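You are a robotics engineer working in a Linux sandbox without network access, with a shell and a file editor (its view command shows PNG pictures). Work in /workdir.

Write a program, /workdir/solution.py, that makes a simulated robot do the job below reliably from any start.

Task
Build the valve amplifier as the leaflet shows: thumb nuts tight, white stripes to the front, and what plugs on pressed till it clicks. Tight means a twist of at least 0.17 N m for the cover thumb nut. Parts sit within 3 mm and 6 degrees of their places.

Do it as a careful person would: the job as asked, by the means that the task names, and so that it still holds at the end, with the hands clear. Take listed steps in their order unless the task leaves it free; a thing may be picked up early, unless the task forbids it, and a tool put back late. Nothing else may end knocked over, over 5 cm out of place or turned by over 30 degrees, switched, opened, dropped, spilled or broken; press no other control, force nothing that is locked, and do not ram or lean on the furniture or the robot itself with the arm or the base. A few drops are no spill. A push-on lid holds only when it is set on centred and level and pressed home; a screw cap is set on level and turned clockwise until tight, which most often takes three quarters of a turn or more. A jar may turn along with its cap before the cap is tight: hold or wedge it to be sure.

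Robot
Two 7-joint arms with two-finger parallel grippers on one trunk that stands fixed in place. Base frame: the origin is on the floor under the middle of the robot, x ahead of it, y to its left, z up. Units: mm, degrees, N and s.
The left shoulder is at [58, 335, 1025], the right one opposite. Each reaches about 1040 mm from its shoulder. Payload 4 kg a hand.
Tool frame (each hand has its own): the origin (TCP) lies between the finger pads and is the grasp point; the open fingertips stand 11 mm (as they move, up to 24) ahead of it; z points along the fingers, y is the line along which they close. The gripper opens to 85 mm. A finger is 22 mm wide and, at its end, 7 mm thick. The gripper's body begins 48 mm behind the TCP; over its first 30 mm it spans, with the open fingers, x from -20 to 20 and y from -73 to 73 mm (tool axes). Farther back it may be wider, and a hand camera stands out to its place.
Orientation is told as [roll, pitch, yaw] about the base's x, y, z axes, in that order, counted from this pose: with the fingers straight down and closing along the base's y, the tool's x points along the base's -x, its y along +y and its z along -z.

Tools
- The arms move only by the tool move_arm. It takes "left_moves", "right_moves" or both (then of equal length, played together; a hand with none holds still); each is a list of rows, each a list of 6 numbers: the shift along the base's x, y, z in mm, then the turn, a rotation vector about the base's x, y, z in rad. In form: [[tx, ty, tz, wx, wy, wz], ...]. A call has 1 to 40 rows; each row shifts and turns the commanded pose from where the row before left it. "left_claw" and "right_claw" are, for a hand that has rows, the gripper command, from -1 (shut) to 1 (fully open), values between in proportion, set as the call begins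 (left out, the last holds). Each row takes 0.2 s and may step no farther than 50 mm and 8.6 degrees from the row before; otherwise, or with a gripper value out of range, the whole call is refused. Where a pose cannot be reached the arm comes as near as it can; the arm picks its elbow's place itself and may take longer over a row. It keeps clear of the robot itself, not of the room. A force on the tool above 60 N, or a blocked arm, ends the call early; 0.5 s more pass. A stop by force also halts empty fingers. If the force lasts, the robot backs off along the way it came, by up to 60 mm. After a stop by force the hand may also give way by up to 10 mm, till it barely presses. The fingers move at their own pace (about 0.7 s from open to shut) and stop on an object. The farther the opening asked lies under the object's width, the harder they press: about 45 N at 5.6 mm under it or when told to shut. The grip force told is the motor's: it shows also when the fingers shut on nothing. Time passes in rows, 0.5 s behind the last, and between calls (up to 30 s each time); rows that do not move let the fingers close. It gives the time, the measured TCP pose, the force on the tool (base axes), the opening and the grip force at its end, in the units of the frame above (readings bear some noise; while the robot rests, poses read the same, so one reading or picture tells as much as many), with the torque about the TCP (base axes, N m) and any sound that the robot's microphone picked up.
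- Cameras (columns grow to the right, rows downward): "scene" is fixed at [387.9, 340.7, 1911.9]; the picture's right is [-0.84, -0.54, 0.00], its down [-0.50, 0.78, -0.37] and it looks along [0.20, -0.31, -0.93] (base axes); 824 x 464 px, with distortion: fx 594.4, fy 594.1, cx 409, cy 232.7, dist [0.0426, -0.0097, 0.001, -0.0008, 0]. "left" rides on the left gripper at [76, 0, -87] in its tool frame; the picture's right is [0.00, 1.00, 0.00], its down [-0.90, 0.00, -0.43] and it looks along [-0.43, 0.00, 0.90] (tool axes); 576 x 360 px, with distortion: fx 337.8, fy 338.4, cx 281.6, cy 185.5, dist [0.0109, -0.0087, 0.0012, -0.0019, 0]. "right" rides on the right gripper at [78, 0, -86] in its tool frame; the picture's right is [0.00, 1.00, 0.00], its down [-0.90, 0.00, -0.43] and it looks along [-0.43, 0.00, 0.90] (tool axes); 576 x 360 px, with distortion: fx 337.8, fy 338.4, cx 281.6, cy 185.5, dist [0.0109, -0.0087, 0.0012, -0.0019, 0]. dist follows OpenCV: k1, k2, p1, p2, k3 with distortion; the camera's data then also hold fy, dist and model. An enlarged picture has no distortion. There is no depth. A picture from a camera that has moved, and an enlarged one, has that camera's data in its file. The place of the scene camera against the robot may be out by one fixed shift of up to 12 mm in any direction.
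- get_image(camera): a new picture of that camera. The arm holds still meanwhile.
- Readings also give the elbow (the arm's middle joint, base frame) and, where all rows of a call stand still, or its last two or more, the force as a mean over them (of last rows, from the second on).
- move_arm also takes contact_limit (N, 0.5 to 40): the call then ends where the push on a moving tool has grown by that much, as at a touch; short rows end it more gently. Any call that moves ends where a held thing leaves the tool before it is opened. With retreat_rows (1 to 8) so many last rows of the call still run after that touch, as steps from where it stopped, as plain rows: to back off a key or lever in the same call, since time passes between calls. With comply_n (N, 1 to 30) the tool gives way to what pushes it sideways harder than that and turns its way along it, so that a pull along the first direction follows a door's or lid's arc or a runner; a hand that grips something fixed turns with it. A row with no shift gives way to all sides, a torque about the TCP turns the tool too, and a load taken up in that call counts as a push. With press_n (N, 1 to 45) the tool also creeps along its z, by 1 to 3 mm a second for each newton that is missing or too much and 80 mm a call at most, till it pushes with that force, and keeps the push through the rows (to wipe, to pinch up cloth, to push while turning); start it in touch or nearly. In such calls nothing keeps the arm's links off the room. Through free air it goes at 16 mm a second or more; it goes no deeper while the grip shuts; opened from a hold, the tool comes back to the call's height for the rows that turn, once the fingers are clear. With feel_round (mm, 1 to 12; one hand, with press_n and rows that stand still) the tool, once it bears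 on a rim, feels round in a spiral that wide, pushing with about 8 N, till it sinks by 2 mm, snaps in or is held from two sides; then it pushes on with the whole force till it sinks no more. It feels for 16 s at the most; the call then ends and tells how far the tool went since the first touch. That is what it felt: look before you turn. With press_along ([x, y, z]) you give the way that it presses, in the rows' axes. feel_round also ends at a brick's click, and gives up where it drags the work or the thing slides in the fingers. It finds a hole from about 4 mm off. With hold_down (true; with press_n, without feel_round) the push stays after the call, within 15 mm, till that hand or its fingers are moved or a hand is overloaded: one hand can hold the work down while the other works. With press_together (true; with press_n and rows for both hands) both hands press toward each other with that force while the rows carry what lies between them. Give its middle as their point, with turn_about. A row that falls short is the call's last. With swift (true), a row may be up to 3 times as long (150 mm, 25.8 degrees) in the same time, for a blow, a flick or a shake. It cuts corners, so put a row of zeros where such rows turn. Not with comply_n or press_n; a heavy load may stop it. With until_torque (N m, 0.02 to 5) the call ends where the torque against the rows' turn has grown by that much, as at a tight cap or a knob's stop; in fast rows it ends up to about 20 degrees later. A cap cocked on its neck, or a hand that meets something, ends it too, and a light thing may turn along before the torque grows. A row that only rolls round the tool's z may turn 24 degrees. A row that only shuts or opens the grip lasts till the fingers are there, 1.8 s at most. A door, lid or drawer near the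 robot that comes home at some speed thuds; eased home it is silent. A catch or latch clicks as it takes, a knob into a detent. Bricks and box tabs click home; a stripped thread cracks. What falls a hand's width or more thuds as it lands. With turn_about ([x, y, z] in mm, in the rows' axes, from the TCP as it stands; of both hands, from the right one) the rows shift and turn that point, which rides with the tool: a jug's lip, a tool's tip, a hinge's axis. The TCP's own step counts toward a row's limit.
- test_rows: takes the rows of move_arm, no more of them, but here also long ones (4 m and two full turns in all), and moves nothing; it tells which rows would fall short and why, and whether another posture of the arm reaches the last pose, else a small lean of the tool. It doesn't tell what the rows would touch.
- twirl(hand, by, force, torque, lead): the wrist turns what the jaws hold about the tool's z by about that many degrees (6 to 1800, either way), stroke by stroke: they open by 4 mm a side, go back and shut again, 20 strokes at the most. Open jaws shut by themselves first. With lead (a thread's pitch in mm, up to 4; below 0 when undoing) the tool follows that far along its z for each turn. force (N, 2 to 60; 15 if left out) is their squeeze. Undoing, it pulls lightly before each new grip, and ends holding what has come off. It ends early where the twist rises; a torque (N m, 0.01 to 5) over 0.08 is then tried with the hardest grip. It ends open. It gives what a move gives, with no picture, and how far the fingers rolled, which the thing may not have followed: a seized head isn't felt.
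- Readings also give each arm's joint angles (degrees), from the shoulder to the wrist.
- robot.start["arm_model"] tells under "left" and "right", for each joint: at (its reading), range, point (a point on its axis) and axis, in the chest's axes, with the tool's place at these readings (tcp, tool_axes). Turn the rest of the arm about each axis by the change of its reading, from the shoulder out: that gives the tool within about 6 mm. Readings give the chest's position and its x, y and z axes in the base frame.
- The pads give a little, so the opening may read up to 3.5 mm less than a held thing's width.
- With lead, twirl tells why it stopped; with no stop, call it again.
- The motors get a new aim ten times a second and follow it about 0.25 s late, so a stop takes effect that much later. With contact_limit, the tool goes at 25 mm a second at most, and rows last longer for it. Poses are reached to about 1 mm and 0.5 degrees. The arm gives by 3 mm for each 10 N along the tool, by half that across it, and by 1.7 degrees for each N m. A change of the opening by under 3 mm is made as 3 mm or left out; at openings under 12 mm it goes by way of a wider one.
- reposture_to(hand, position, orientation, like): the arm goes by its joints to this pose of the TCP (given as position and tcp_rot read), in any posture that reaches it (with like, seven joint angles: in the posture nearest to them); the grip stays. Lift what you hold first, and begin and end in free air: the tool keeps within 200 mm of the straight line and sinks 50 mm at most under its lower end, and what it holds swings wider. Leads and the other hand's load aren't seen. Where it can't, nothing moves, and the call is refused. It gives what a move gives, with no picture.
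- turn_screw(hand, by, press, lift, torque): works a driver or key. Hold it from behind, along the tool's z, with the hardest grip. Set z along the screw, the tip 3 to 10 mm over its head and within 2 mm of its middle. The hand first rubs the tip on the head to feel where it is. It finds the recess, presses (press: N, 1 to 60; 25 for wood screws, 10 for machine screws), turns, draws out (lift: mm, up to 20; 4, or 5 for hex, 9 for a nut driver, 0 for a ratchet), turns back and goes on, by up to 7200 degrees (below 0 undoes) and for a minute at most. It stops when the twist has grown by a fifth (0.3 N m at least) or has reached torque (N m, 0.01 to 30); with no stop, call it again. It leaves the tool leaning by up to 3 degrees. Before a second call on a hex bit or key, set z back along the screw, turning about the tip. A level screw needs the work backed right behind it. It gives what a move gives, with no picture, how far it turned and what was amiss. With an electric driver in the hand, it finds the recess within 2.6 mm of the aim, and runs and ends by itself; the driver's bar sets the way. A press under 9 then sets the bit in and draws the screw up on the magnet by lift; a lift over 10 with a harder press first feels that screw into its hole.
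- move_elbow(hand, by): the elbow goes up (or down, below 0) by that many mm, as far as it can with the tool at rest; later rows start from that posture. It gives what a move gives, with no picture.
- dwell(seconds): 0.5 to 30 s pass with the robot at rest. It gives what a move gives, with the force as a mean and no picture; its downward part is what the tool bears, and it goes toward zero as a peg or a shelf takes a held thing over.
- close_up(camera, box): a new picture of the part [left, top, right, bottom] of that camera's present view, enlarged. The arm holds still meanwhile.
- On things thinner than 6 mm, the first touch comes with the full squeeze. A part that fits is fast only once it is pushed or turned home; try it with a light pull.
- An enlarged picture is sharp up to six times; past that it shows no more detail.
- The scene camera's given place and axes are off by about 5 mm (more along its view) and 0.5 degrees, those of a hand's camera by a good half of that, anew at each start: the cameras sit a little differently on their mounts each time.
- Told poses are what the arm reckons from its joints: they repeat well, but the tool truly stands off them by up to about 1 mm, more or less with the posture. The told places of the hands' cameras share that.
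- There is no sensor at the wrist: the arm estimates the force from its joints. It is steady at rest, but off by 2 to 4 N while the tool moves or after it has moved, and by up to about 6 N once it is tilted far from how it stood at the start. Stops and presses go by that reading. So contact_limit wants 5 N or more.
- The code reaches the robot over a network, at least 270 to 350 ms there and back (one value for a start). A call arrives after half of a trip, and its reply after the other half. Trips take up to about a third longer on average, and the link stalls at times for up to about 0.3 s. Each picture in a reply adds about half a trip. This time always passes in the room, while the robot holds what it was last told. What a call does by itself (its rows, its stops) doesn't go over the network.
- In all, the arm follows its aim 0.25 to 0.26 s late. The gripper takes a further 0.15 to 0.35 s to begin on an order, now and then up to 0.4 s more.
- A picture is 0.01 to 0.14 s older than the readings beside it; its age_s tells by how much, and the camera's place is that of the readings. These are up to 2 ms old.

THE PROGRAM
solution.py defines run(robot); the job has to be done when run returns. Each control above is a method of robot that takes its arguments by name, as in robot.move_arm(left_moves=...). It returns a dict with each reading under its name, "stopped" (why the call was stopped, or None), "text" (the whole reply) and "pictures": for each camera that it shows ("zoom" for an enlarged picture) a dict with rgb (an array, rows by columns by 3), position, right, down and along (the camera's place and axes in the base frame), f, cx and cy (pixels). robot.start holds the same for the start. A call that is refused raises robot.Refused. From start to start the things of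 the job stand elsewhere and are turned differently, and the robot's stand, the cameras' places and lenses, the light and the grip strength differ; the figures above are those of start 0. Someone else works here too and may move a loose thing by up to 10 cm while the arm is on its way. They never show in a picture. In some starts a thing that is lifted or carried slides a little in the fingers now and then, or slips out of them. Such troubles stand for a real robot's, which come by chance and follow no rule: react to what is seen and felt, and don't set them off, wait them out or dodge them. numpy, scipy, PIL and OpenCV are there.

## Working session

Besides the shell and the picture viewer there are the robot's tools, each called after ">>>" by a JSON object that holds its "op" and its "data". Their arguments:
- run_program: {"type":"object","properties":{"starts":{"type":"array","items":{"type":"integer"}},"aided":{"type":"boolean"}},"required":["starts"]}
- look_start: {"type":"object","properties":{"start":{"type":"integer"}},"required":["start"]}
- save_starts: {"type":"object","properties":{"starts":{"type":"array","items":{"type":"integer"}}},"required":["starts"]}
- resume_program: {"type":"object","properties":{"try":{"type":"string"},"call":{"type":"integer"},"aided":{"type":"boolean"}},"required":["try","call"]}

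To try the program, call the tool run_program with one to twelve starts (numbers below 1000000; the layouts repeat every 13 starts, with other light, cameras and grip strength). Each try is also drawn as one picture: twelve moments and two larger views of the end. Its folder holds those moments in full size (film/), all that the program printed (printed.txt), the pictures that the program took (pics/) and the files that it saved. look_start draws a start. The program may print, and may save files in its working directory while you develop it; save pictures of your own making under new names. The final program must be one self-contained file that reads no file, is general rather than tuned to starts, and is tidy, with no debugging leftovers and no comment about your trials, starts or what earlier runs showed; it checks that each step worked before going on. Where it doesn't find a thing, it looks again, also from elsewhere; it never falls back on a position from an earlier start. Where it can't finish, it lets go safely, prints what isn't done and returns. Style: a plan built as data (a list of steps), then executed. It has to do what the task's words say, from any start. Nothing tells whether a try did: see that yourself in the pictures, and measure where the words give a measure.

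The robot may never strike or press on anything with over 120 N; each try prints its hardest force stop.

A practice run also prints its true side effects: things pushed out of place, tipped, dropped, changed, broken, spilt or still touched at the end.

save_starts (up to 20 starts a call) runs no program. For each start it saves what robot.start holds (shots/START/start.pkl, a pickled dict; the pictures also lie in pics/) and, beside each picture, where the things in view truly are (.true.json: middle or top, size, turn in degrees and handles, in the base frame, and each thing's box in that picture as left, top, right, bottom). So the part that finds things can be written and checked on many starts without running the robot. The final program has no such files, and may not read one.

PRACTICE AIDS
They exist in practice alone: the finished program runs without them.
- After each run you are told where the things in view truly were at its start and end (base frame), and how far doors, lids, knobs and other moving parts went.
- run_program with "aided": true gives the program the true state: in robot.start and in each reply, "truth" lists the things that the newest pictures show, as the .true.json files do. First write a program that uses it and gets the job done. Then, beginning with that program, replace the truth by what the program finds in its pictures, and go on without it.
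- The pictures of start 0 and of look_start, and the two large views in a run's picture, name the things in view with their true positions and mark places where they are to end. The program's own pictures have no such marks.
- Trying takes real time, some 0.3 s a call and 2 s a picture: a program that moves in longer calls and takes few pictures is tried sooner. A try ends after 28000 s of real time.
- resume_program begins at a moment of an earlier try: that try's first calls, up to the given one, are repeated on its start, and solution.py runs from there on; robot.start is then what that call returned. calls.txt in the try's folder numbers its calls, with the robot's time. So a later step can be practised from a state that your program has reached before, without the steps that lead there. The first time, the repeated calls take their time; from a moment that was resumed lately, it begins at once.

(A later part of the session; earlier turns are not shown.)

```bash
cd /workdir && cat src/40_view.py src/50_arm.py src/52_room.py
```

```text
# ---------------------------------------------------------------------------
# Pictures, and fitting a shape to its edges in them
# ---------------------------------------------------------------------------

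class View:
    """A picture without distortion, and the pose of its camera (x right, y down, z ahead)."""

    def __init__(self, picture):
        self.hands, self.tool, self.width = [], None, None  # the hand that took it: as a body, and as its readings
        u, _, vt = np.linalg.svd(np.c_[picture["right"], picture["down"], picture["along"]])
        self.pose = self.told = pose(u @ vt, picture["position"])
        self.f, self.centre = picture["f"], np.array([picture["cx"], picture["cy"]])
        self.rgb = cv2.GaussianBlur(np.asarray(picture["rgb"], np.float32), (0, 0), 0.7)
        self.size, self.softer = np.array(self.rgb.shape[1::-1]), {}

    @property
    def eye(self):
        return self.pose[:3, 3]

    def project(self, points):
        p = (np.asarray(points, float) - self.eye) @ self.pose[:3, :3]
        return p[..., :2] / np.maximum(p[..., 2:], 1e-3) * self.f + self.centre

    def rays(self, pixels):
        p = (np.asarray(pixels, float) - self.centre) / self.f
        return unit(np.concatenate([p, np.ones_like(p[..., :1])], -1) @ self.pose[:3, :3].T)

    def grain(self, points):
        """The size of a pixel in mm at these points."""
        return (np.asarray(points, float) - self.eye) @ self.pose[:3, 2] / self.f

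    def shows(self, pixels, margin=2):
        return np.all((pixels >= margin) & (pixels <= self.size - 1 - margin), axis=-1)

    def holds(self, body):
        """Whether some of the body may be in the picture."""
        grain = self.grain(body.middle)
        return grain > 0 and self.shows(self.project(body.middle), -body.shape.radius / grain)

    def blurred(self, pixels):
        if pixels not in self.softer:
            self.softer[pixels] = cv2.GaussianBlur(self.rgb, (0, 0), pixels)
        return self.softer[pixels]

    def sample(self, pixels, image=None):
        image = self.rgb if image is None else image
        flat = np.asarray(pixels, np.float32).reshape(-1, 2)
        padded = np.resize(flat, (-(-len(flat) // 1024), 1024, 2))
        values = cv2.remap(image, padded, None, cv2.INTER_LINEAR, borderMode=cv2.BORDER_REPLICATE)
        return values.reshape(-1, *image.shape[2:])[:len(flat)].reshape(*pixels.shape[:-1], *image.shape[2:])


class Outline:
    """The edges of a body that a view should show, with the change of colour expected across each."""

    def __init__(self, view, body, others, spacing):
        self.view = view
        local, tangents = body.shape.edges(apply(inverse(body.pose), view.eye), spacing)
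        points = apply(body.pose, local)
        keep = view.shows(view.project(points), 4) & (view.grain(points) > 0)
        self.local, self.tangents = local[keep], tangents[keep]
        points, pixels, normals = self.at(body.pose)
        grain, reach = view.grain(points), np.linalg.norm(points - view.eye, axis=1)
        beside = normals * np.maximum(0.3 / grain, 1.0)[:, None]
        (d0, m0, o0), (d1, m1, o1) = (trace([body, *others, *view.hands], view.eye, view.rays(pixels + side * beside))
                                      for side in (-1, 1))
        slack = 2.5 + 3 * grain
        own = ((o0 == 0) & (np.abs(d0 - reach) < slack + 2)) | ((o1 == 0) & (np.abs(d1 - reach) < slack + 2))
        hidden = ((o0 != 0) & (d0 < reach - 2)) | ((o1 != 0) & (d1 < reach - 2)) | (np.minimum(d0, d1) < reach - slack - 3)
        step = PALETTE[m1] - PALETTE[m0]
        vague = SHINY[m0] | SHINY[m1] | (m0 < 0) | (m1 < 0)
        clear = (m0 != m1) & (vague | (np.linalg.norm(step, axis=1) > 30))
        sides = np.c_[m0, m1]
        unsure = np.isin(sides, [MATERIAL["glass"], MATERIAL["pins"]]).any(1) & ((o0 != o1) | SHINY[sides].all(1))
        keep = own & ~hidden & clear & ~unsure
        self.local, self.tangents = self.local[keep], self.tangents[keep]
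        self.step, self.vague = unit(step[keep]), (vague | (np.abs(step.mean(1)) < 20))[keep]
        self.strength = np.where(vague, 26, np.clip(0.25 * np.linalg.norm(step, axis=1), 13, 26))[keep]

    def at(self, T):
        """The edge points with the body at this pose, their pixels and their normals in the picture."""
        points = apply(T, self.local)
        pixels = self.view.project(points)
        along = unit(self.view.project(points + 0.1 * self.tangents @ T[:3, :3].T) - pixels)
        return points, pixels, np.c_[-along[:, 1], along[:, 0]]

    def responses(self, T, reach):
        """How much the picture looks like each edge, at offsets (mm) across it."""
        points, pixels, normals = self.at(T)
        grain = self.view.grain(points)
        pitch = max(np.median(grain) * 0.7, reach / 25)
        count = int(np.ceil(reach / pitch)) + 3
        offsets = np.arange(-count, count + 1) * pitch
        spots = pixels[:, None] + normals[:, None] * (offsets / grain[:, None])[..., None]
        along = np.c_[normals[:, 1], -normals[:, 0]][:, None]
        colours = sum(self.view.sample(spots + k * along) for k in (-1.5, 0, 1.5)) / 3
        change = (colours[:, 4:] - colours[:, :-4] + colours[:, 3:-1] - colours[:, 1:-3]) / 1.5
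        signed = np.maximum(np.einsum("ijk,ik->ij", change, self.step), 0)
        response = np.where(self.vague[:, None], 0.7 * np.linalg.norm(change, axis=2), signed)
        return offsets[2:-2], response * self.view.shows(spots[:, 2:-2])

    def measure(self, T, reach):
        """For each edge point: the offset (mm) of the likeliest edge nearby, and its weight."""
        offsets, response = self.responses(T, reach)
        inner = response[:, 1:-1]
        peak = (inner >= response[:, :-2]) & (inner > response[:, 2:])
        merit = peak * inner / (inner + 60) * np.exp(-0.5 * (offsets[1:-1] / reach) ** 2)
        rows, best = np.arange(len(response)), merit.argmax(1) + 1
        before, here, after = (response[rows, best + k] for k in (-1, 0, 1))
        fraction = np.clip(0.5 * (after - before) / np.maximum(2 * here - before - after, 1e-6), -0.5, 0.5)
        weight = np.clip(1.3 * here / self.strength - 0.3, 0, 1) * (merit.max(1) > 0)
        return offsets[best] + fraction * (offsets[1] - offsets[0]), weight

    def jacobian(self, T, about):
        """How each edge point moves across its edge (mm) with a shift, and a turn about a point."""
        points, pixels, normals = self.at(T)
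        slant = -np.sum(normals * (pixels - self.view.centre), axis=1) / self.view.f
        across = np.c_[normals, slant] @ self.view.pose[:3, :3].T
        return np.c_[across, np.cross(points - about, across)]


@dataclass
class Fit:
    pose: np.ndarray
    support: float = 0.0  # the share of the expected edges that were seen
    count: int = 0  # how many edge points were seen
    information: np.ndarray = None  # inverse covariance of the pose, about the shape's middle


def belief(shifts, turns, axes=np.eye(3)):
    """The inverse covariance of a pose with these deviations (mm, degrees) along and about the axes."""
    frame = np.kron(np.eye(2), axes)
    return frame @ np.diag(1 / np.r_[np.broadcast_to(shifts, 3), np.radians(np.broadcast_to(turns, 3))] ** 2) @ frame.T


def fit_edges(views, body, prior, others=(), reaches=(3, 2, 1, 0.6), spacing=2.0):
    """Moves a body till its edges lie on those of the pictures. The others may hide it or lie behind it."""
    T, start, about = body.pose, body.pose, body.middle
    views = [view for view in views if view.holds(body)]
    fit = Fit(T)
    for reach in reaches:
        outlines = [Outline(view, Body(body.shape, T), others, spacing) for view in views]
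        outlines = [outline for outline in outlines if len(outline.local) > 3]
        if not outlines:
            return Fit(T)
        for _ in range(2):
            rows, offsets, weights, noise = [], [], [], []
            for outline in outlines:
                grain = np.median(outline.view.grain(apply(T, outline.local)))
                offset, weight = outline.measure(T, max(reach, 1.5 * grain))
                rows.append(outline.jacobian(T, about))
                offsets.append(offset)
                weights.append(weight)
                noise.append(np.full(len(offset), max(0.15, 0.5 * grain)))
            J, offsets, weights, noise = np.vstack(rows), *map(np.concatenate, (offsets, weights, noise))
            so_far, step = motion(start, T, about), np.zeros(6)
            for scale in (reach, reach / 2, reach / 3, reach / 4):
                misfit = (offsets - J @ step) / np.maximum(scale, noise)
                w = weights / (1 + misfit ** 2) ** 2 / (3 * np.maximum(noise, scale / 2)) ** 2
                information = J.T @ (J * w[:, None])
                step = np.linalg.solve(information + prior, J.T @ (w * offsets) - prior @ so_far)
            T = twist(step, about) @ T
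        seen = weights * (np.abs(offsets - J @ step) < 3 * noise)
        fit = Fit(T, seen.sum() / len(seen), int(seen.sum()), information)
    return fit


def slide_to_edges(views, body, motions, others=(), blur=1.0):
    """The pose, out of those that these small motions give, whose edges show best. blur is in mm."""
    poses = np.asarray(motions) @ body.pose
    scores = np.zeros(len(poses))
    for view in (view for view in views if view.holds(body)):
        outline = Outline(view, body, others, max(2.0, body.shape.radius / 30))
        if len(outline.local) > 3:
            points, _, normals = outline.at(body.pose)
            soft = max(1, blur / np.median(view.grain(points)))
            image = view.blurred(round(2 * soft) / 2)
            pixels = view.project(carried(poses, outline.local))
            change = view.sample(pixels + soft * normals, image) - view.sample(pixels - soft * normals, image)
            response = np.where(outline.vague, 0.7 * np.linalg.norm(change, axis=2), np.sum(change * outline.step, 2))
            scores += np.sum(np.tanh(response / 40) * view.shows(pixels), 1)
    return poses[scores.argmax()] if scores.any() else body.pose


def lattice(reach, pitch, axes=np.eye(3)):
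    """Shifts on a grid, up to the reach along each of the axes."""
    steps = [np.arange(-(r // pitch), r // pitch + 1) * pitch for r in np.broadcast_to(reach, 3)]
    return np.array([shift(axes @ offset) for offset in itertools.product(*steps)])


# ---------------------------------------------------------------------------
# The arms' kinematics
# ---------------------------------------------------------------------------

FINGERS_DOWN = np.diag([-1.0, 1.0, -1.0])


def tool_pose(position, yaw=0.0, tilt=0.0):
    """Fingers down, then tilted so that the wrist comes over to the camera's side, then turned."""
    return shift(position) @ turn(Z, yaw) @ turn(Y, -tilt) @ pose(FINGERS_DOWN)


def swing(a, b):
    """The rotation vector of the shortest turn from one direction to another."""
    axis = np.cross(a, b)
    return unit(axis) * np.arctan2(np.linalg.norm(axis), a @ b)


def blend(A, B, long_way=False, step=45.0, step_angle=8.2):
    """Evenly spaced poses from A (left out) to B: the z axis swings over while the tool rolls about it."""
    over = swing(A[:3, 2], B[:3, 2])
    roll = np.radians(heading((cv2.Rodrigues(over)[0] @ A[:3, :3]).T @ B[:3, 0]))
    roll -= np.copysign(2 * np.pi, roll) * long_way
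    degrees = np.degrees(np.hypot(np.linalg.norm(over), roll))
    count = max(1, int(np.ceil(max(distance(A, B) / step, degrees / step_angle))))
    return [pose(cv2.Rodrigues(s * over)[0] @ A[:3, :3] @ cv2.Rodrigues(s * roll * Z)[0],
                 A[:3, 3] + s * (B[:3, 3] - A[:3, 3])) for s in np.arange(1, count + 1) / count]


def euler_zyz(R):
    """Both sets of z-y-z angles (degrees) of these rotations, along a new first axis."""
    a = np.stack([np.arctan2(R[..., 1, 2], R[..., 0, 2]), np.arccos(np.clip(R[..., 2, 2], -1, 1)),
                  np.arctan2(R[..., 2, 1], -R[..., 2, 0])], -1)
    return np.degrees(np.stack([a, a * [1, -1, 1] + [np.pi, 0, np.pi]]))


class Kinematics:
    """A seven-joint arm: ball shoulder, elbow, ball wrist."""

    def __init__(self, model, chest):
        self.points, self.axes = apply(chest, model["point"]), np.array(model["axis"]) @ chest[:3, :3].T
        self.tool = chest @ pose(np.transpose(model["tool_axes"]), model["tcp"])
        for i in reversed(range(7)):  # undo the joints, which leaves the arm stretched upward
            back = turn(self.axes[i], -model["at"][i], self.points[i])
            self.points[i + 1:] = apply(back, self.points[i + 1:])
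            self.axes[i + 1:] = self.axes[i + 1:] @ back[:3, :3].T
            self.tool = back @ self.tool
        self.signs = np.sign(self.axes.sum(1))
        self.limits = np.array(model["range"], float)
        self.shoulder = self.points[1]
        self.upper, self.fore, self.hand = np.diff([*self.points[[1, 3, 5], 2], self.tool[2, 3]])

    def forward(self, q):
        """The tool's pose, the Jacobian (mm and rad per rad) and the elbow at these joint angles."""
        T, points, axes = np.eye(4), np.zeros((7, 3)), np.zeros((7, 3))
        for i in range(7):
            points[i], axes[i] = apply(T, self.points[i]), T[:3, :3] @ self.axes[i]
            T = T @ turn(self.axes[i], q[i], self.points[i])
        T = T @ self.tool
        return T, np.vstack([np.cross(axes, T[:3, 3] - points).T, axes.T]), points[3]

    def ease(self, q, elbow):
        """How far (degrees) a posture is from joint stops, a straight elbow or wrist, and the table."""
        stops = np.minimum(q - self.limits[:, 0], self.limits[:, 1] - q).min(-1)
        return np.minimum.reduce([stops, q[..., 3] - 12, np.abs(q[..., 5]) - 4, (elbow[..., 2] - 1020) / 5])

    def follow(self, q, path):
        """The joint angles at the end of a path that is followed with the least motion, and the least ease."""
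        q, least = np.array(q, float), np.inf
        weights = np.r_[1, 1, 1, 300, 300, 300]
        for goal in path:
            for _ in range(6):
                T, J, elbow = self.forward(q)
                error = weights * np.r_[goal[:3, 3] - T[:3, 3], rotvec(goal[:3, :3] @ T[:3, :3].T)]
                if np.linalg.norm(error) < 1.5:
                    break
                J = J * weights[:, None]
                q += np.degrees(J.T @ np.linalg.solve(J @ J.T + 100 * np.eye(6), error))
            else:
                return q, -90.0
            least = min(least, self.ease(q, elbow))
        return q, least

    def postures(self, goals):
        """For each goal: joint angles for a range of elbow places and both wrist flips, and their ease."""
        goals = np.asarray(goals)
        to_wrist = goals[:, :3, 3] - self.hand * goals[:, :3, 2] - self.shoulder
        span = np.linalg.norm(to_wrist, axis=1)[:, None, None]
        line = unit(to_wrist)[:, None]
        side = unit(np.cross(Z, line))
        swivel = np.radians(np.arange(-84, 85, 12))[:, None]
        out = np.cross(line, side) * np.cos(swivel) + side * np.sin(swivel)
        cosine = np.clip((span ** 2 + self.upper ** 2 - self.fore ** 2) / (2 * span * self.upper), -1, 1)
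        upper = line * cosine + out * np.sqrt(1 - cosine ** 2)
        fore = unit(to_wrist[:, None] - self.upper * upper)
        hinge = np.cross(out, line)
        frame = [np.stack([np.cross(hinge, link), hinge, link], -1) for link in (upper, fore)]
        bend = np.degrees(np.arccos(np.clip(np.sum(upper * fore, -1), -1, 1)))[..., None]
        wrist = euler_zyz(frame[1].swapaxes(-1, -2) @ (goals[:, :3, :3] @ self.tool[:3, :3].T)[:, None])
        trunk = np.concatenate([euler_zyz(frame[0])[0], bend], -1)
        q = wrap(np.concatenate([np.stack([trunk, trunk]), wrist], -1) * self.signs)
        return q, self.ease(q, np.stack([self.shoulder + self.upper * upper] * 2))


# ---------------------------------------------------------------------------
# Free room: a height map of what stands on the table, and paths over it
# ---------------------------------------------------------------------------

CELL = 2.0
MAP_CORNER = np.array([300.0, -760.0])
MAP_SIZE = np.array([400, 760])
MAP_PLACES = MAP_CORNER + CELL * np.stack(np.indices(MAP_SIZE), -1)


def cells(points):
    index = np.clip(np.rint((points[..., :2] - MAP_CORNER) / CELL), 0, MAP_SIZE - 1).astype(np.intp)
    return index[..., 0], index[..., 1]


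def disc(radius):
    reach = int(radius / CELL)
    return (np.hypot(*(np.indices((2 * reach + 1,) * 2) - reach)) <= radius / CELL).astype(np.uint8)


class Terrain:
    def __init__(self, ground, bodies=()):
        self.ground, self.maps = ground, {}
        self.things = np.zeros(MAP_SIZE, np.float32)
        for body in bodies:
            points = apply(body.pose, body.shape.skin(1.3)[0])
            np.maximum.at(self.things, cells(points), points[:, 2].astype(np.float32))

    def grown(self, margin):
        if margin not in self.maps:
            self.maps[margin] = np.maximum(cv2.dilate(self.things, disc(margin)) + 0.6 * margin, self.ground + 1)
        return self.maps[margin]

    def depth(self, points, margin):
        """How far each point reaches into the ground, or into the margin around things."""
        return np.maximum(self.grown(margin)[cells(points)] - points[..., 2], 0)

    def headroom(self, poses, load):
        """How far each pose has to rise to take the load well over everything."""
        return self.depth(carried(poses, load) - 8 * Z, 12).max(1)

    def arch(self, A, B, load, long_way=False):
        """Rows from A to B in an arch that takes the load over everything."""
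        line = np.array([A, *blend(A, B, long_way, step=8, step_angle=2.5)])
        floor = line[:, 2, 3] + self.headroom(line, load)
        floor[1:-1] = np.maximum(floor[1:-1], ndimage.maximum_filter1d(floor * (floor > line[:, 2, 3]), 5)[1:-1])
        line[:, 2, 3] = upper_hull(floor)
        corners = [[A, line[0]], line, [line[-1], B]]
        return [T for leg in corners if len(leg) > 2 or distance(*leg) > 1 or leg is line for T in thin_out(leg)]


def upper_hull(heights):
    """The lowest curve over these heights that has no dip."""
    index = np.arange(len(heights))
    corners = [0]
    while corners[-1] < index[-1]:
        last = corners[-1]
        corners.append(last + 1 + int(np.argmax((heights[last + 1:] - heights[last]) / (index[last + 1:] - last))))
    return np.interp(index, corners, heights[corners])


def thin_out(line):
    """As few rows as follow this dense line of poses."""
    dense = [line[0]] + [T for A, B in zip(line, line[1:]) for T in blend(A, B, step=8, step_angle=1.4)]
    rows, last = [], dense[0]
    for here, after in zip(dense[1:], dense[2:]):
        if distance(last, after) > 47 or angle_between(last, after) > 8.4:
            rows.append(last := here)
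    return rows + [dense[-1]]
```

```bash
cd /workdir && cat src/53_find.py
```

```text
# ---------------------------------------------------------------------------
# Finding things by their colours
# ---------------------------------------------------------------------------

STEEP_ENOUGH = 0.4  # the sine of the flattest line of sight that tells where a thing lies


def tones(rgb):
    """Brightness and two hues, on a scale on which they vary evenly."""
    r, g, b = np.log(np.maximum(rgb, 0) + 25).T
    return (r + g + b) / 3, r - g, g - b


def likelihoods(rgb, names=MATERIAL):
    """For each material, the log-likelihood that each of these pixels shows it."""
    seen, odds = tones(rgb), np.full((len(names), len(rgb)), -2.5, np.float32)
    for row, name in zip(odds, names):
        for rank, look in enumerate(np.float32(LOOKS[name])):
            misfit = sum(((value - usual) / spread) ** 2 for value, usual, spread in zip(seen, tones(look[:3]), look[3:]))
            np.maximum(row, -np.log(look[3:]).sum() - 3.5 * np.log1p(misfit / 4) - min(rank, 1), out=row)
    return odds


def colour_balance(views):
    """The factors that give the mat its usual colour in the pictures of one camera."""
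    rgb = np.vstack([view.rgb[::5, ::5].reshape(-1, 3) for view in views])
    usual = PALETTE[MATERIAL["mat"]]

    def mat_pixels(balance):
        odds = likelihoods(rgb * balance, ("mat", "table", "plate"))
        return (odds[0] > np.maximum(odds[1:].max(0), 5)) & (rgb @ balance > 330), odds.max(0).sum()

    trials = np.float32([np.exp(light + np.array([red, 0, blue])) for light in (-0.3, -0.15, 0, 0.15, 0.3)
                         for red in (-0.1, -0.05, 0, 0.05, 0.1) for blue in (-0.16, -0.08, 0, 0.08, 0.16)])
    balance = max(trials, key=lambda trial: mat_pixels(trial)[1])
    for _ in range(3):
        mat = mat_pixels(balance)[0]
        balance = usual / np.median(rgb[mat], axis=0) if mat.mean() > 0.02 else balance
    return balance


class Evidence:
    """What the pixels of a view look like, against what is so far believed to be in each."""

    def __init__(self, view):
        self.view, self.eye = view, view.eye.astype(np.float32)
        self.size = (view.size + 1) // 2
        self.odds = likelihoods(view.rgb[::2, ::2].reshape(-1, 3))
        self.rays = view.rays(2 * np.indices(self.size[::-1])[::-1].reshape(2, -1).T)
        self.masked = np.isfinite(trace(view.hands, view.eye, self.rays)[0]).reshape(self.size[::-1])
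        self.begin()

    def begin(self, scene=None):
        """Believes in bare ground and in what the scene holds. The hands, foreign things and flat rays tell nothing."""
        odds = self.odds[[MATERIAL["mat"], MATERIAL["table"]]]
        self.believed, self.depth = odds.max(0), np.full(len(self.rays), 5000, np.float32)
        blind = ndimage.binary_dilation(self.masked, iterations=3).ravel() | (self.rays[:, 2] > -STEEP_ENOUGH)
        if scene:
            drop = (scene.table.pose[2, 3] - self.eye[2]) / np.minimum(self.rays[:, 2:], -1e-3)
            spots = cells(self.eye + drop * self.rays)
            blind |= scene.foreign[spots]
            self.believed = np.select([scene.off_mat[spots] < -12, scene.off_mat[spots] > 15], odds, self.believed)
            for body in [scene.chassis, *scene.things]:
                self.explain(body)
        self.depth[blind] = 0

    def locate(self, points):
        """The flat index of the pixel of each point, and whether the view holds it."""
        p = (points - self.eye) @ self.view.pose[:3, :3].astype(np.float32)
        scale = np.float32(self.view.f / 2) / np.maximum(p[..., 2], 1)
        u, v = ((p[..., k] * scale + np.float32(self.view.centre[k] / 2 + 1.5)).astype(np.int32) - 1 for k in (0, 1))
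        inside = (u >= 0) & (u < self.size[0]) & (v >= 0) & (v < self.size[1])
        return (v * self.size[0] + u) * inside, inside

    def explain(self, body):
        """Takes the body as found."""
        depth, material, _ = trace([body], self.view.eye, self.rays)
        nearer = np.flatnonzero(depth < self.depth)
        self.depth[nearer], self.believed[nearer] = depth[nearer], self.odds[material[nearer], nearer]

    def gain(self, shape, poses, spacing):
        """For each pose: how much better a shape there explains the view (log-likelihood by mm2)."""
        gains = np.zeros(len(poses), np.float32)
        near = np.flatnonzero(self.view.shows(self.view.project(poses[:, :3, 3]), -40))
        points, normals, materials, areas = shape.skin(spacing)
        for chunk in np.array_split(near, 1 + len(near) * len(points) // 300000):
            places = carried(poses[chunk], points)
            index, inside = self.locate(places)
            to_eye = np.einsum("kij,ki->kj", poses[chunk, :3, :3], self.eye - poses[chunk, :3, 3])
            span = np.sqrt(np.einsum("knj,knj->kn", places - self.eye, places - self.eye))
            facing = (to_eye @ normals.T - np.sum(points * normals, 1)) / span
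            weight = np.maximum(facing, 0) * areas * (inside & (span < self.depth[index] + 2))
            weight *= (points[:, 2] >= 0) | (poses[chunk, 2, 2, None] < 0.8)  # pins stand in a holder
            odds = self.odds[materials, index] - self.believed[index]
            gains[chunk] = np.sum(weight * odds.clip(-DOUBT[materials], 5), 1)
        return gains


def total_gain(evidence, shape, poses, spacing):
    return sum(one.gain(shape, np.asarray(poses), spacing) for one in evidence)


def climb(evidence, body, spacing, steps):
    """Moves a body uphill in its gain, by steps of (shift, lift, yaw, tilt). Gives its pose."""
    T = body.pose
    for step in steps:
        sizes = np.r_[step[0], step[0], step[1], np.radians([step[3], step[3], step[2]])]
        moves = [move for move in np.vstack([np.diag(sizes), -np.diag(sizes)]) if move.any()]
        for _ in range(5):
            poses = [T] + [twist(move, apply(T, body.shape.middle)) @ T for move in moves]
            gains = total_gain(evidence, body.shape, poses, spacing)
            if gains[1:].max() <= gains[0]:
                break
            T = poses[gains.argmax()]
    return T


def seen_as(evidence, materials, height):
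    """For each view and each cell of the map at this height: its likeness to these materials, and whether it shows."""
    places = np.dstack([MAP_PLACES, np.broadcast_to(height, MAP_SIZE)]).astype(np.float32)
    odds, shown = [], []
    for one in evidence:
        index, inside = one.locate(places)
        odds.append(np.stack([one.odds[MATERIAL[name], index] for name in materials]))
        shown.append(inside & (one.depth[index] > 0))
    return np.stack(odds, 1), np.stack(shown)


def opened(mask, radius):
    return cv2.morphologyEx(mask.astype(np.uint8), cv2.MORPH_OPEN, disc(radius)) > 0


def fit_chassis(views, T):
    return fit_edges(views, Body(CHASSIS, T), belief(6, (0.02, 0.02, 3)), reaches=(5, 3, 2, 1.5), spacing=5).pose


def fit_alone(view, chassis):
    """The fit of the chassis in one view, whose camera may be out of true."""
    level = fit_edges([view], chassis, belief((8, 8, 0.1), (0.01, 0.01, 0.5)), reaches=(10, 7, 4), spacing=8)
    return fit_edges([view], Body(CHASSIS, level.pose), belief(6, 1), reaches=(2.5, 1.5, 1), spacing=4)


def find_chassis(evidence, table):
    """The chassis as these views show it, or None."""
    height = table + MAT_THICKNESS + PLATE_HEIGHT
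    (plate, mat), shown = seen_as(evidence, ("plate", "mat"), height)
    votes = np.sum(shown * np.where(plate > np.maximum(mat, 2), 1, -1), 0) > 0
    crowd = cv2.GaussianBlur(votes.astype(np.float32), (0, 0), 70 / CELL)
    middle = np.r_[MAP_PLACES.reshape(-1, 2)[crowd.argmax()], height]
    poses = np.array([offset @ shift(middle) @ turn(Z, yaw) for offset in lattice((45, 45, 0), 15)
                      for yaw in range(0, 180, 6)])
    start = poses[total_gain(evidence, CHASSIS, poses, 22).argmax()]
    views, options = [one.view for one in evidence], []
    for T in (start, start @ turn(Z, 180)):
        T = climb(evidence, Body(CHASSIS, T), 9, [(8, 0, 3, 0), (4, 4, 1.5, 0), (2, 2, 0.7, 0)])
        chassis = Body(CHASSIS, fit_chassis(views, T))
        fits = [fit_alone(view, chassis) for view in views]
        options.append((sum(fit.count * (fit.support - 0.5) for fit in fits), chassis))
    log('chassis merits', [round(o[0]) for o in options])  #DEV
    merit, chassis = max(options, key=lambda option: option[0])
    return chassis if merit > 50 else None


def camera_turns(groups, chassis):
    """For each group of views, the turn of its camera about the fingers with which all agree on the chassis."""
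    size = 6 + 3 * len(groups)
    normal, right = np.eye(size) / np.radians(0.3) ** 2, np.zeros(size)
    normal[:6, :6] = belief(20, (0.03, 0.03, 5))
    for number, views in enumerate(groups):
        for view in views:
            fit = fit_alone(view, chassis)
            if fit.support > 0.5 and fit.count > 60:
                R, J = view.pose[:3, :3], np.eye(6, size)
                lever = chassis.middle - view.hands[0].pose[:3, 3]
                J[:, 6 + 3 * number:9 + 3 * number] = -np.vstack([np.cross(R.T, lever).T, R])
                weight = np.linalg.inv(np.linalg.inv(fit.information + belief(20, 5)) + np.linalg.inv(belief(0.7, 0.1)))
                normal += J.T @ weight @ J
                right += J.T @ weight @ motion(chassis.pose, fit.pose, chassis.middle)
    return np.linalg.solve(normal, right)[6:].reshape(-1, 3)


def best_span(coordinates, scores):
    """The stretch of a coordinate over which the scores add up to most, and that sum."""
    order = np.argsort(coordinates)
    sums = np.cumsum(scores[order])
    end = np.argmax(sums - np.minimum.accumulate(sums))
    begin = np.argmin(sums[:end + 1])
    return coordinates[order[[begin, end]]], sums[end] - sums[begin]


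def find_mat(evidence, table):
    """The mat as a body, and the map of where bare table or mat shows."""
    (mat, wood), shown = seen_as(evidence, ("mat", "table"), table + MAT_THICKNESS)
    votes = np.sum(shown * (np.maximum(mat, wood) > 2) * np.clip(mat - wood, -2, 1), 0)[::2, ::2]
    places, votes, options = MAP_PLACES[::2, ::2][votes != 0], votes[votes != 0], []
    for yaw in range(-10, 11):
        along = places @ turn(Z, yaw)[:2, :2]
        spans = np.array([[-np.inf, np.inf], np.median(along[votes > 0, 1]) + np.array([-250, 250])])
        for k in (0, 1, 0):
            within = (spans[1 - k, 0] <= along[:, 1 - k]) & (along[:, 1 - k] <= spans[1 - k, 1])
            spans[k], total = best_span(along[within, k], votes[within])
        options.append((total, yaw, spans))
    _, yaw, spans = max(options, key=lambda option: option[0])
    slab = Shape(boxes=[((*spans[:, 0] - [0, 2], 0), (*spans[:, 1] + [2, 0], MAT_THICKNESS), "bore", "mat")])
    return Body(slab, shift(0, 0, table) @ turn(Z, yaw)), opened(np.any(shown & (wood > np.maximum(mat, 2)), 0), 4)


@dataclass(eq=False)
class Thing(Body):
    """A loose or mounted thing. Its shape has no stripe, so that only a reading of the stripe turns it about its axis."""
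    kind: Kind = None
    mounted: bool = False
    stripe_seen: bool = False

    @property
    def upright(self):
        return lean(self.pose) < 35

    @property
    def lying(self):
        return 35 <= lean(self.pose) < 145

    @property
    def read(self):
        return self.stripe_seen or not self.kind.striped

    @property
    def overturned(self):
        """Its pose if its ends were the other way round."""
        return self.pose @ turn(X, 180, self.shape.middle)

    def lies_like(self, other):
        return np.linalg.norm(self.middle - other.middle) < 4 and self.pose[:3, 2] @ other.pose[:3, 2] > 0.99


class Scene:
    """What is known of the table and of all that stands on it."""

    def __init__(self, evidence, chassis):
        self.chassis, self.things = chassis, []
        table = chassis.pose[2, 3] - PLATE_HEIGHT - MAT_THICKNESS
        self.mat, wood = find_mat(evidence, table)
        self.table = Body(Shape(boxes=[((0, -1000, -20), (1500, 1000, 0), "table", "table")]), shift(0, 0, table))
        spots = apply(inverse(self.mat.pose), np.dstack([MAP_PLACES, np.zeros(MAP_SIZE)]))
        self.off_mat = np.maximum(self.mat.shape.low - spots, spots - self.mat.shape.high)[..., :2].max(-1)
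        self.ground = (table + MAT_THICKNESS * (self.off_mat < 1)).astype(np.float32)
        patches, _ = ndimage.label(opened(~wood & (self.off_mat > 0), 36))
        self.foreign = (patches > 0) & (np.bincount(patches.ravel())[patches] > (150 / CELL) ** 2)  # clutter or floor
        behind = (spots[..., 0] > self.mat.shape.high[0] + 8) & ~wood
        self.foreign = ndimage.binary_dilation(self.foreign, iterations=40, mask=self.foreign | behind)
        clutter = self.foreign & (MAP_PLACES[..., 0] > self.mat.middle[0])
        self.leeway = np.where(self.off_mat > 0, CELL * ndimage.distance_transform_edt(~clutter), np.inf)
        self.barrier = self.ground + np.minimum(2 * CELL * ndimage.distance_transform_edt(clutter), 250).astype(np.float32)
        self.range = self.off_mat + 1000 * ndimage.binary_erosion(self.foreign, disc(12))  # how far out things lie

    def bodies(self, *but):
        return [self.chassis, self.mat, self.table, *(thing for thing in self.things if thing not in but)]

    def terrain(self, *but, extra=()):
        return Terrain(self.barrier, [self.chassis, *extra, *(thing for thing in self.things if thing not in but)])

    def move_chassis(self, T):
        """Takes the chassis to be at this pose, with all that is on it."""
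        moved = T @ inverse(self.chassis.pose)
        for body in [self.chassis, *(thing for thing in self.things if thing.mounted)]:
            body.pose = moved @ body.pose

    def seated(self, seat):
        """The thing that is mounted on a seat of the chassis, or None."""
        return next((thing for thing in self.things if thing.mounted and distance(thing.pose, self.chassis.pose @ seat) < 15), None)

    def floor(self, points):
        """The height of the table, the mat or the chassis' plate under these points."""
        on_plate = np.all(np.abs(apply(inverse(self.chassis.pose), points)[..., :2]) < CHASSIS.high[:2], -1)
        return np.where(on_plate, self.chassis.pose[2, 3], self.ground[cells(points)])

    def settled(self, thing):
        """The thing's pose if it rests on level ground, else the pose that it has; and how far to trust it."""
        axis = thing.pose[:3, 2]
        rest = Z * np.sign(axis[2]) if abs(axis[2]) > 0.7 else unit(axis * [1, 1, 0])
        T = twist(np.r_[0, 0, 0, swing(axis, rest)], thing.middle) @ thing.pose
        points = apply(T, thing.kind.shape.hull(4))
        in_ring = thing.kind.plug and thing.upright
        foot = T[2, 3] - RING_HEIGHT if in_ring else points[:, 2].min()
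        contact = points[points[:, 2] < points[:, 2].min() + 3.5]
        heights = self.floor(np.vstack([contact + 4 * way for way in (X, Y, -X, -Y)]))
        rough = heights.max() > self.ground.max() + 1 or np.ptp(heights) > 1 or (foot - heights[0] > 7 and not in_ring)
        if rough or (thing.kind.shape is COVER and rest[2] == 0):
            return thing.pose, belief(4, (7, 7, 12))
        tilt = 0.4 if rest[2] else 2.5
        return shift(0, 0, heights[0] - foot) @ T, belief((4, 4, 0.5), (tilt, tilt, 12))

    def fit(self, thing, views, reach=4.5, extra=()):
        """The fit of a thing that lies within this reach of where it is thought to be."""
        (T, prior), others = self.settled(thing), [*self.bodies(thing), *extra]
        T = slide_to_edges(views, Body(thing.shape, T), lattice((reach, reach, 0), 1.5), others)
        return fit_edges(views, Body(thing.shape, T), prior, others, (2.5, 1.5, 0.8))

    def seeds(self, evidence, within):
        """Spots at which the views see something that they don't explain."""
        places = np.dstack([MAP_PLACES, self.ground])[::2, ::2]
        places[..., 2] = self.floor(places) + 8
        votes = np.zeros(places.shape[:2], np.float32)
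        for one in evidence:
            index, inside = one.locate(places.astype(np.float32))
            strange = (one.odds.max(0) - one.believed > 1.5)[index]
            votes += inside * (np.linalg.norm(places - one.eye, axis=2) < one.depth[index]) * (2.0 * strange - 0.99)
        busy = cv2.GaussianBlur((votes > 0).astype(np.float32), (0, 0), 2.2) > 0.22
        return (places - 8 * Z)[busy & (self.range[::2, ::2] < within) & (np.indices(busy.shape).sum(0) % 2 == 0)]

    def guesses(self, evidence, kind, spots):
        """Distinct poses at which a thing of this kind may be."""
        shape, rests = kind.shape.plain, np.array(kind.rests(), np.float32)
        poses = np.tile(rests, (len(spots), 1, 1, 1))
        poses[..., :3, 3] += spots[:, None]
        gains = total_gain(evidence, shape, poses.reshape(-1, 4, 4), shape.radius / 2.2).reshape(poses.shape[:2])
        leading = (gains >= np.sort(gains)[:, -min(3, len(rests)), None]) & (gains > 0.3 * kind.least_gain)
        poses = poses[leading | ((np.abs(rests[:, 2, 2]) > 0.9) & (gains > -kind.least_gain))]
        gains = total_gain(evidence, shape, poses, min(shape.radius / 4.5, 8))
        poses, distinct = poses[np.argsort(-gains)[:np.sum(gains > 0.7 * kind.least_gain)]], []
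        middles = carried(poses, shape.middle[None])[:, 0]
        while len(poses):
            distinct.append(poses[0].astype(float))
            apart = np.linalg.norm(middles - middles[0], axis=1) > 0.35 * shape.radius + 4
            other = apart | (poses[:, :3, 2] @ poses[0, :3, 2] < 0.8)
            poses, middles = poses[other], middles[other]
        return distinct + [self.chassis.pose @ seat for seat in kind.seats]

    def clashes(self, thing):
        """Whether a thing would lie well inside another."""
        points = apply(thing.pose, thing.kind.shape.skin(5)[0])
        others = [other for other in self.things if not (other.kind.name == "ring" and thing.kind.plug and thing.upright)]
        if not any(distance(thing.pose, self.chassis.pose @ seat) < 15 for seat in thing.kind.seats):
            others.append(self.chassis)
        return any(np.mean(other.gap(points) < -3) > 0.1 for other in others
                   if np.linalg.norm(other.middle - thing.middle) < other.shape.radius + thing.shape.radius)

    def lacking(self, kind):
        return kind.count - sum(thing.kind is kind for thing in self.things)

    def ring_under(self, thing):
        """The ring in which a plug must stand, if it is not yet known."""
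        foot = np.r_[thing.pose[:2, 3], self.ground[cells(thing.pose[:3, 3])]]
        known = any(other.shape is RING and np.linalg.norm(other.pose[:3, 3] - foot) < 15 for other in self.things)
        stands = thing.kind.plug and thing.upright and thing.pose[2, 3] < foot[2] + 2 * RING_HEIGHT
        return [Thing(RING, shift(foot), KINDS["ring"])] if stands and not known else []

    def search(self, evidence, within=220):
        """Adds the things that are lacking. Colours propose each, and its edges must bear it out."""
        for one in evidence:
            one.begin(self)
        views, spots = [one.view for one in evidence], self.seeds(evidence, within)
        sought, queue, tick, merits = list(filter(self.lacking, KINDS.values())), [], itertools.count(), {}

        def offer(thing, stage, trust):
            gain = total_gain(evidence, thing.shape, [thing.pose], thing.shape.radius / 7)[0]
            if gain * max(trust, 1) > thing.kind.least_gain:
                heapq.heappush(queue, (-gain * trust, next(tick), thing, stage, trust, len(self.things)))

        for kind in sought:
            for T in self.guesses(evidence, kind, spots):
                offer(Thing(kind.shape.plain, T, kind), "guessed", 1.3)
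        while queue:
            score, _, thing, stage, trust, known_then = heapq.heappop(queue)
            if self.lacking(thing.kind) < -1:
                continue
            if known_then < len(self.things):
                offer(thing, stage, trust)
            elif stage == "guessed":
                free = 0 if thing.upright and thing.kind.plug or not thing.kind.radius else 1
                thing.pose = climb(evidence, thing, thing.shape.radius / 6, [(3, 0, 8, 0), (1.5, 2 * free, 4, 6 * free)])
                offer(thing, "placed", 1.0)
            elif self.clashes(thing):
                continue
            elif stage in ("placed", "rival"):
                fit = self.fit(thing, views)
                thing.pose = fit.pose
                among_clutter = self.leeway[cells(thing.middle)] < 40
                if fit.support > (0.7 if among_clutter else 0.5) and fit.count > 8:
                    offer(thing, "borne out", fit.support ** 2)
                    if stage == "placed" and thing.kind.plug:
                        for kind in (kind for kind in sought if kind.plug and kind is not thing.kind):
                            offer(Thing(kind.shape.plain, thing.pose, kind), "rival", 1.0)
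            else:
                for new in [thing, *self.ring_under(thing)]:
                    merits[new] = -score * trust
                    self.things.append(new)
                    for one in evidence:
                        one.explain(new)
        for thing in sorted(merits, key=merits.get):
            if self.lacking(thing.kind) < 0:
                self.things.remove(thing)
```

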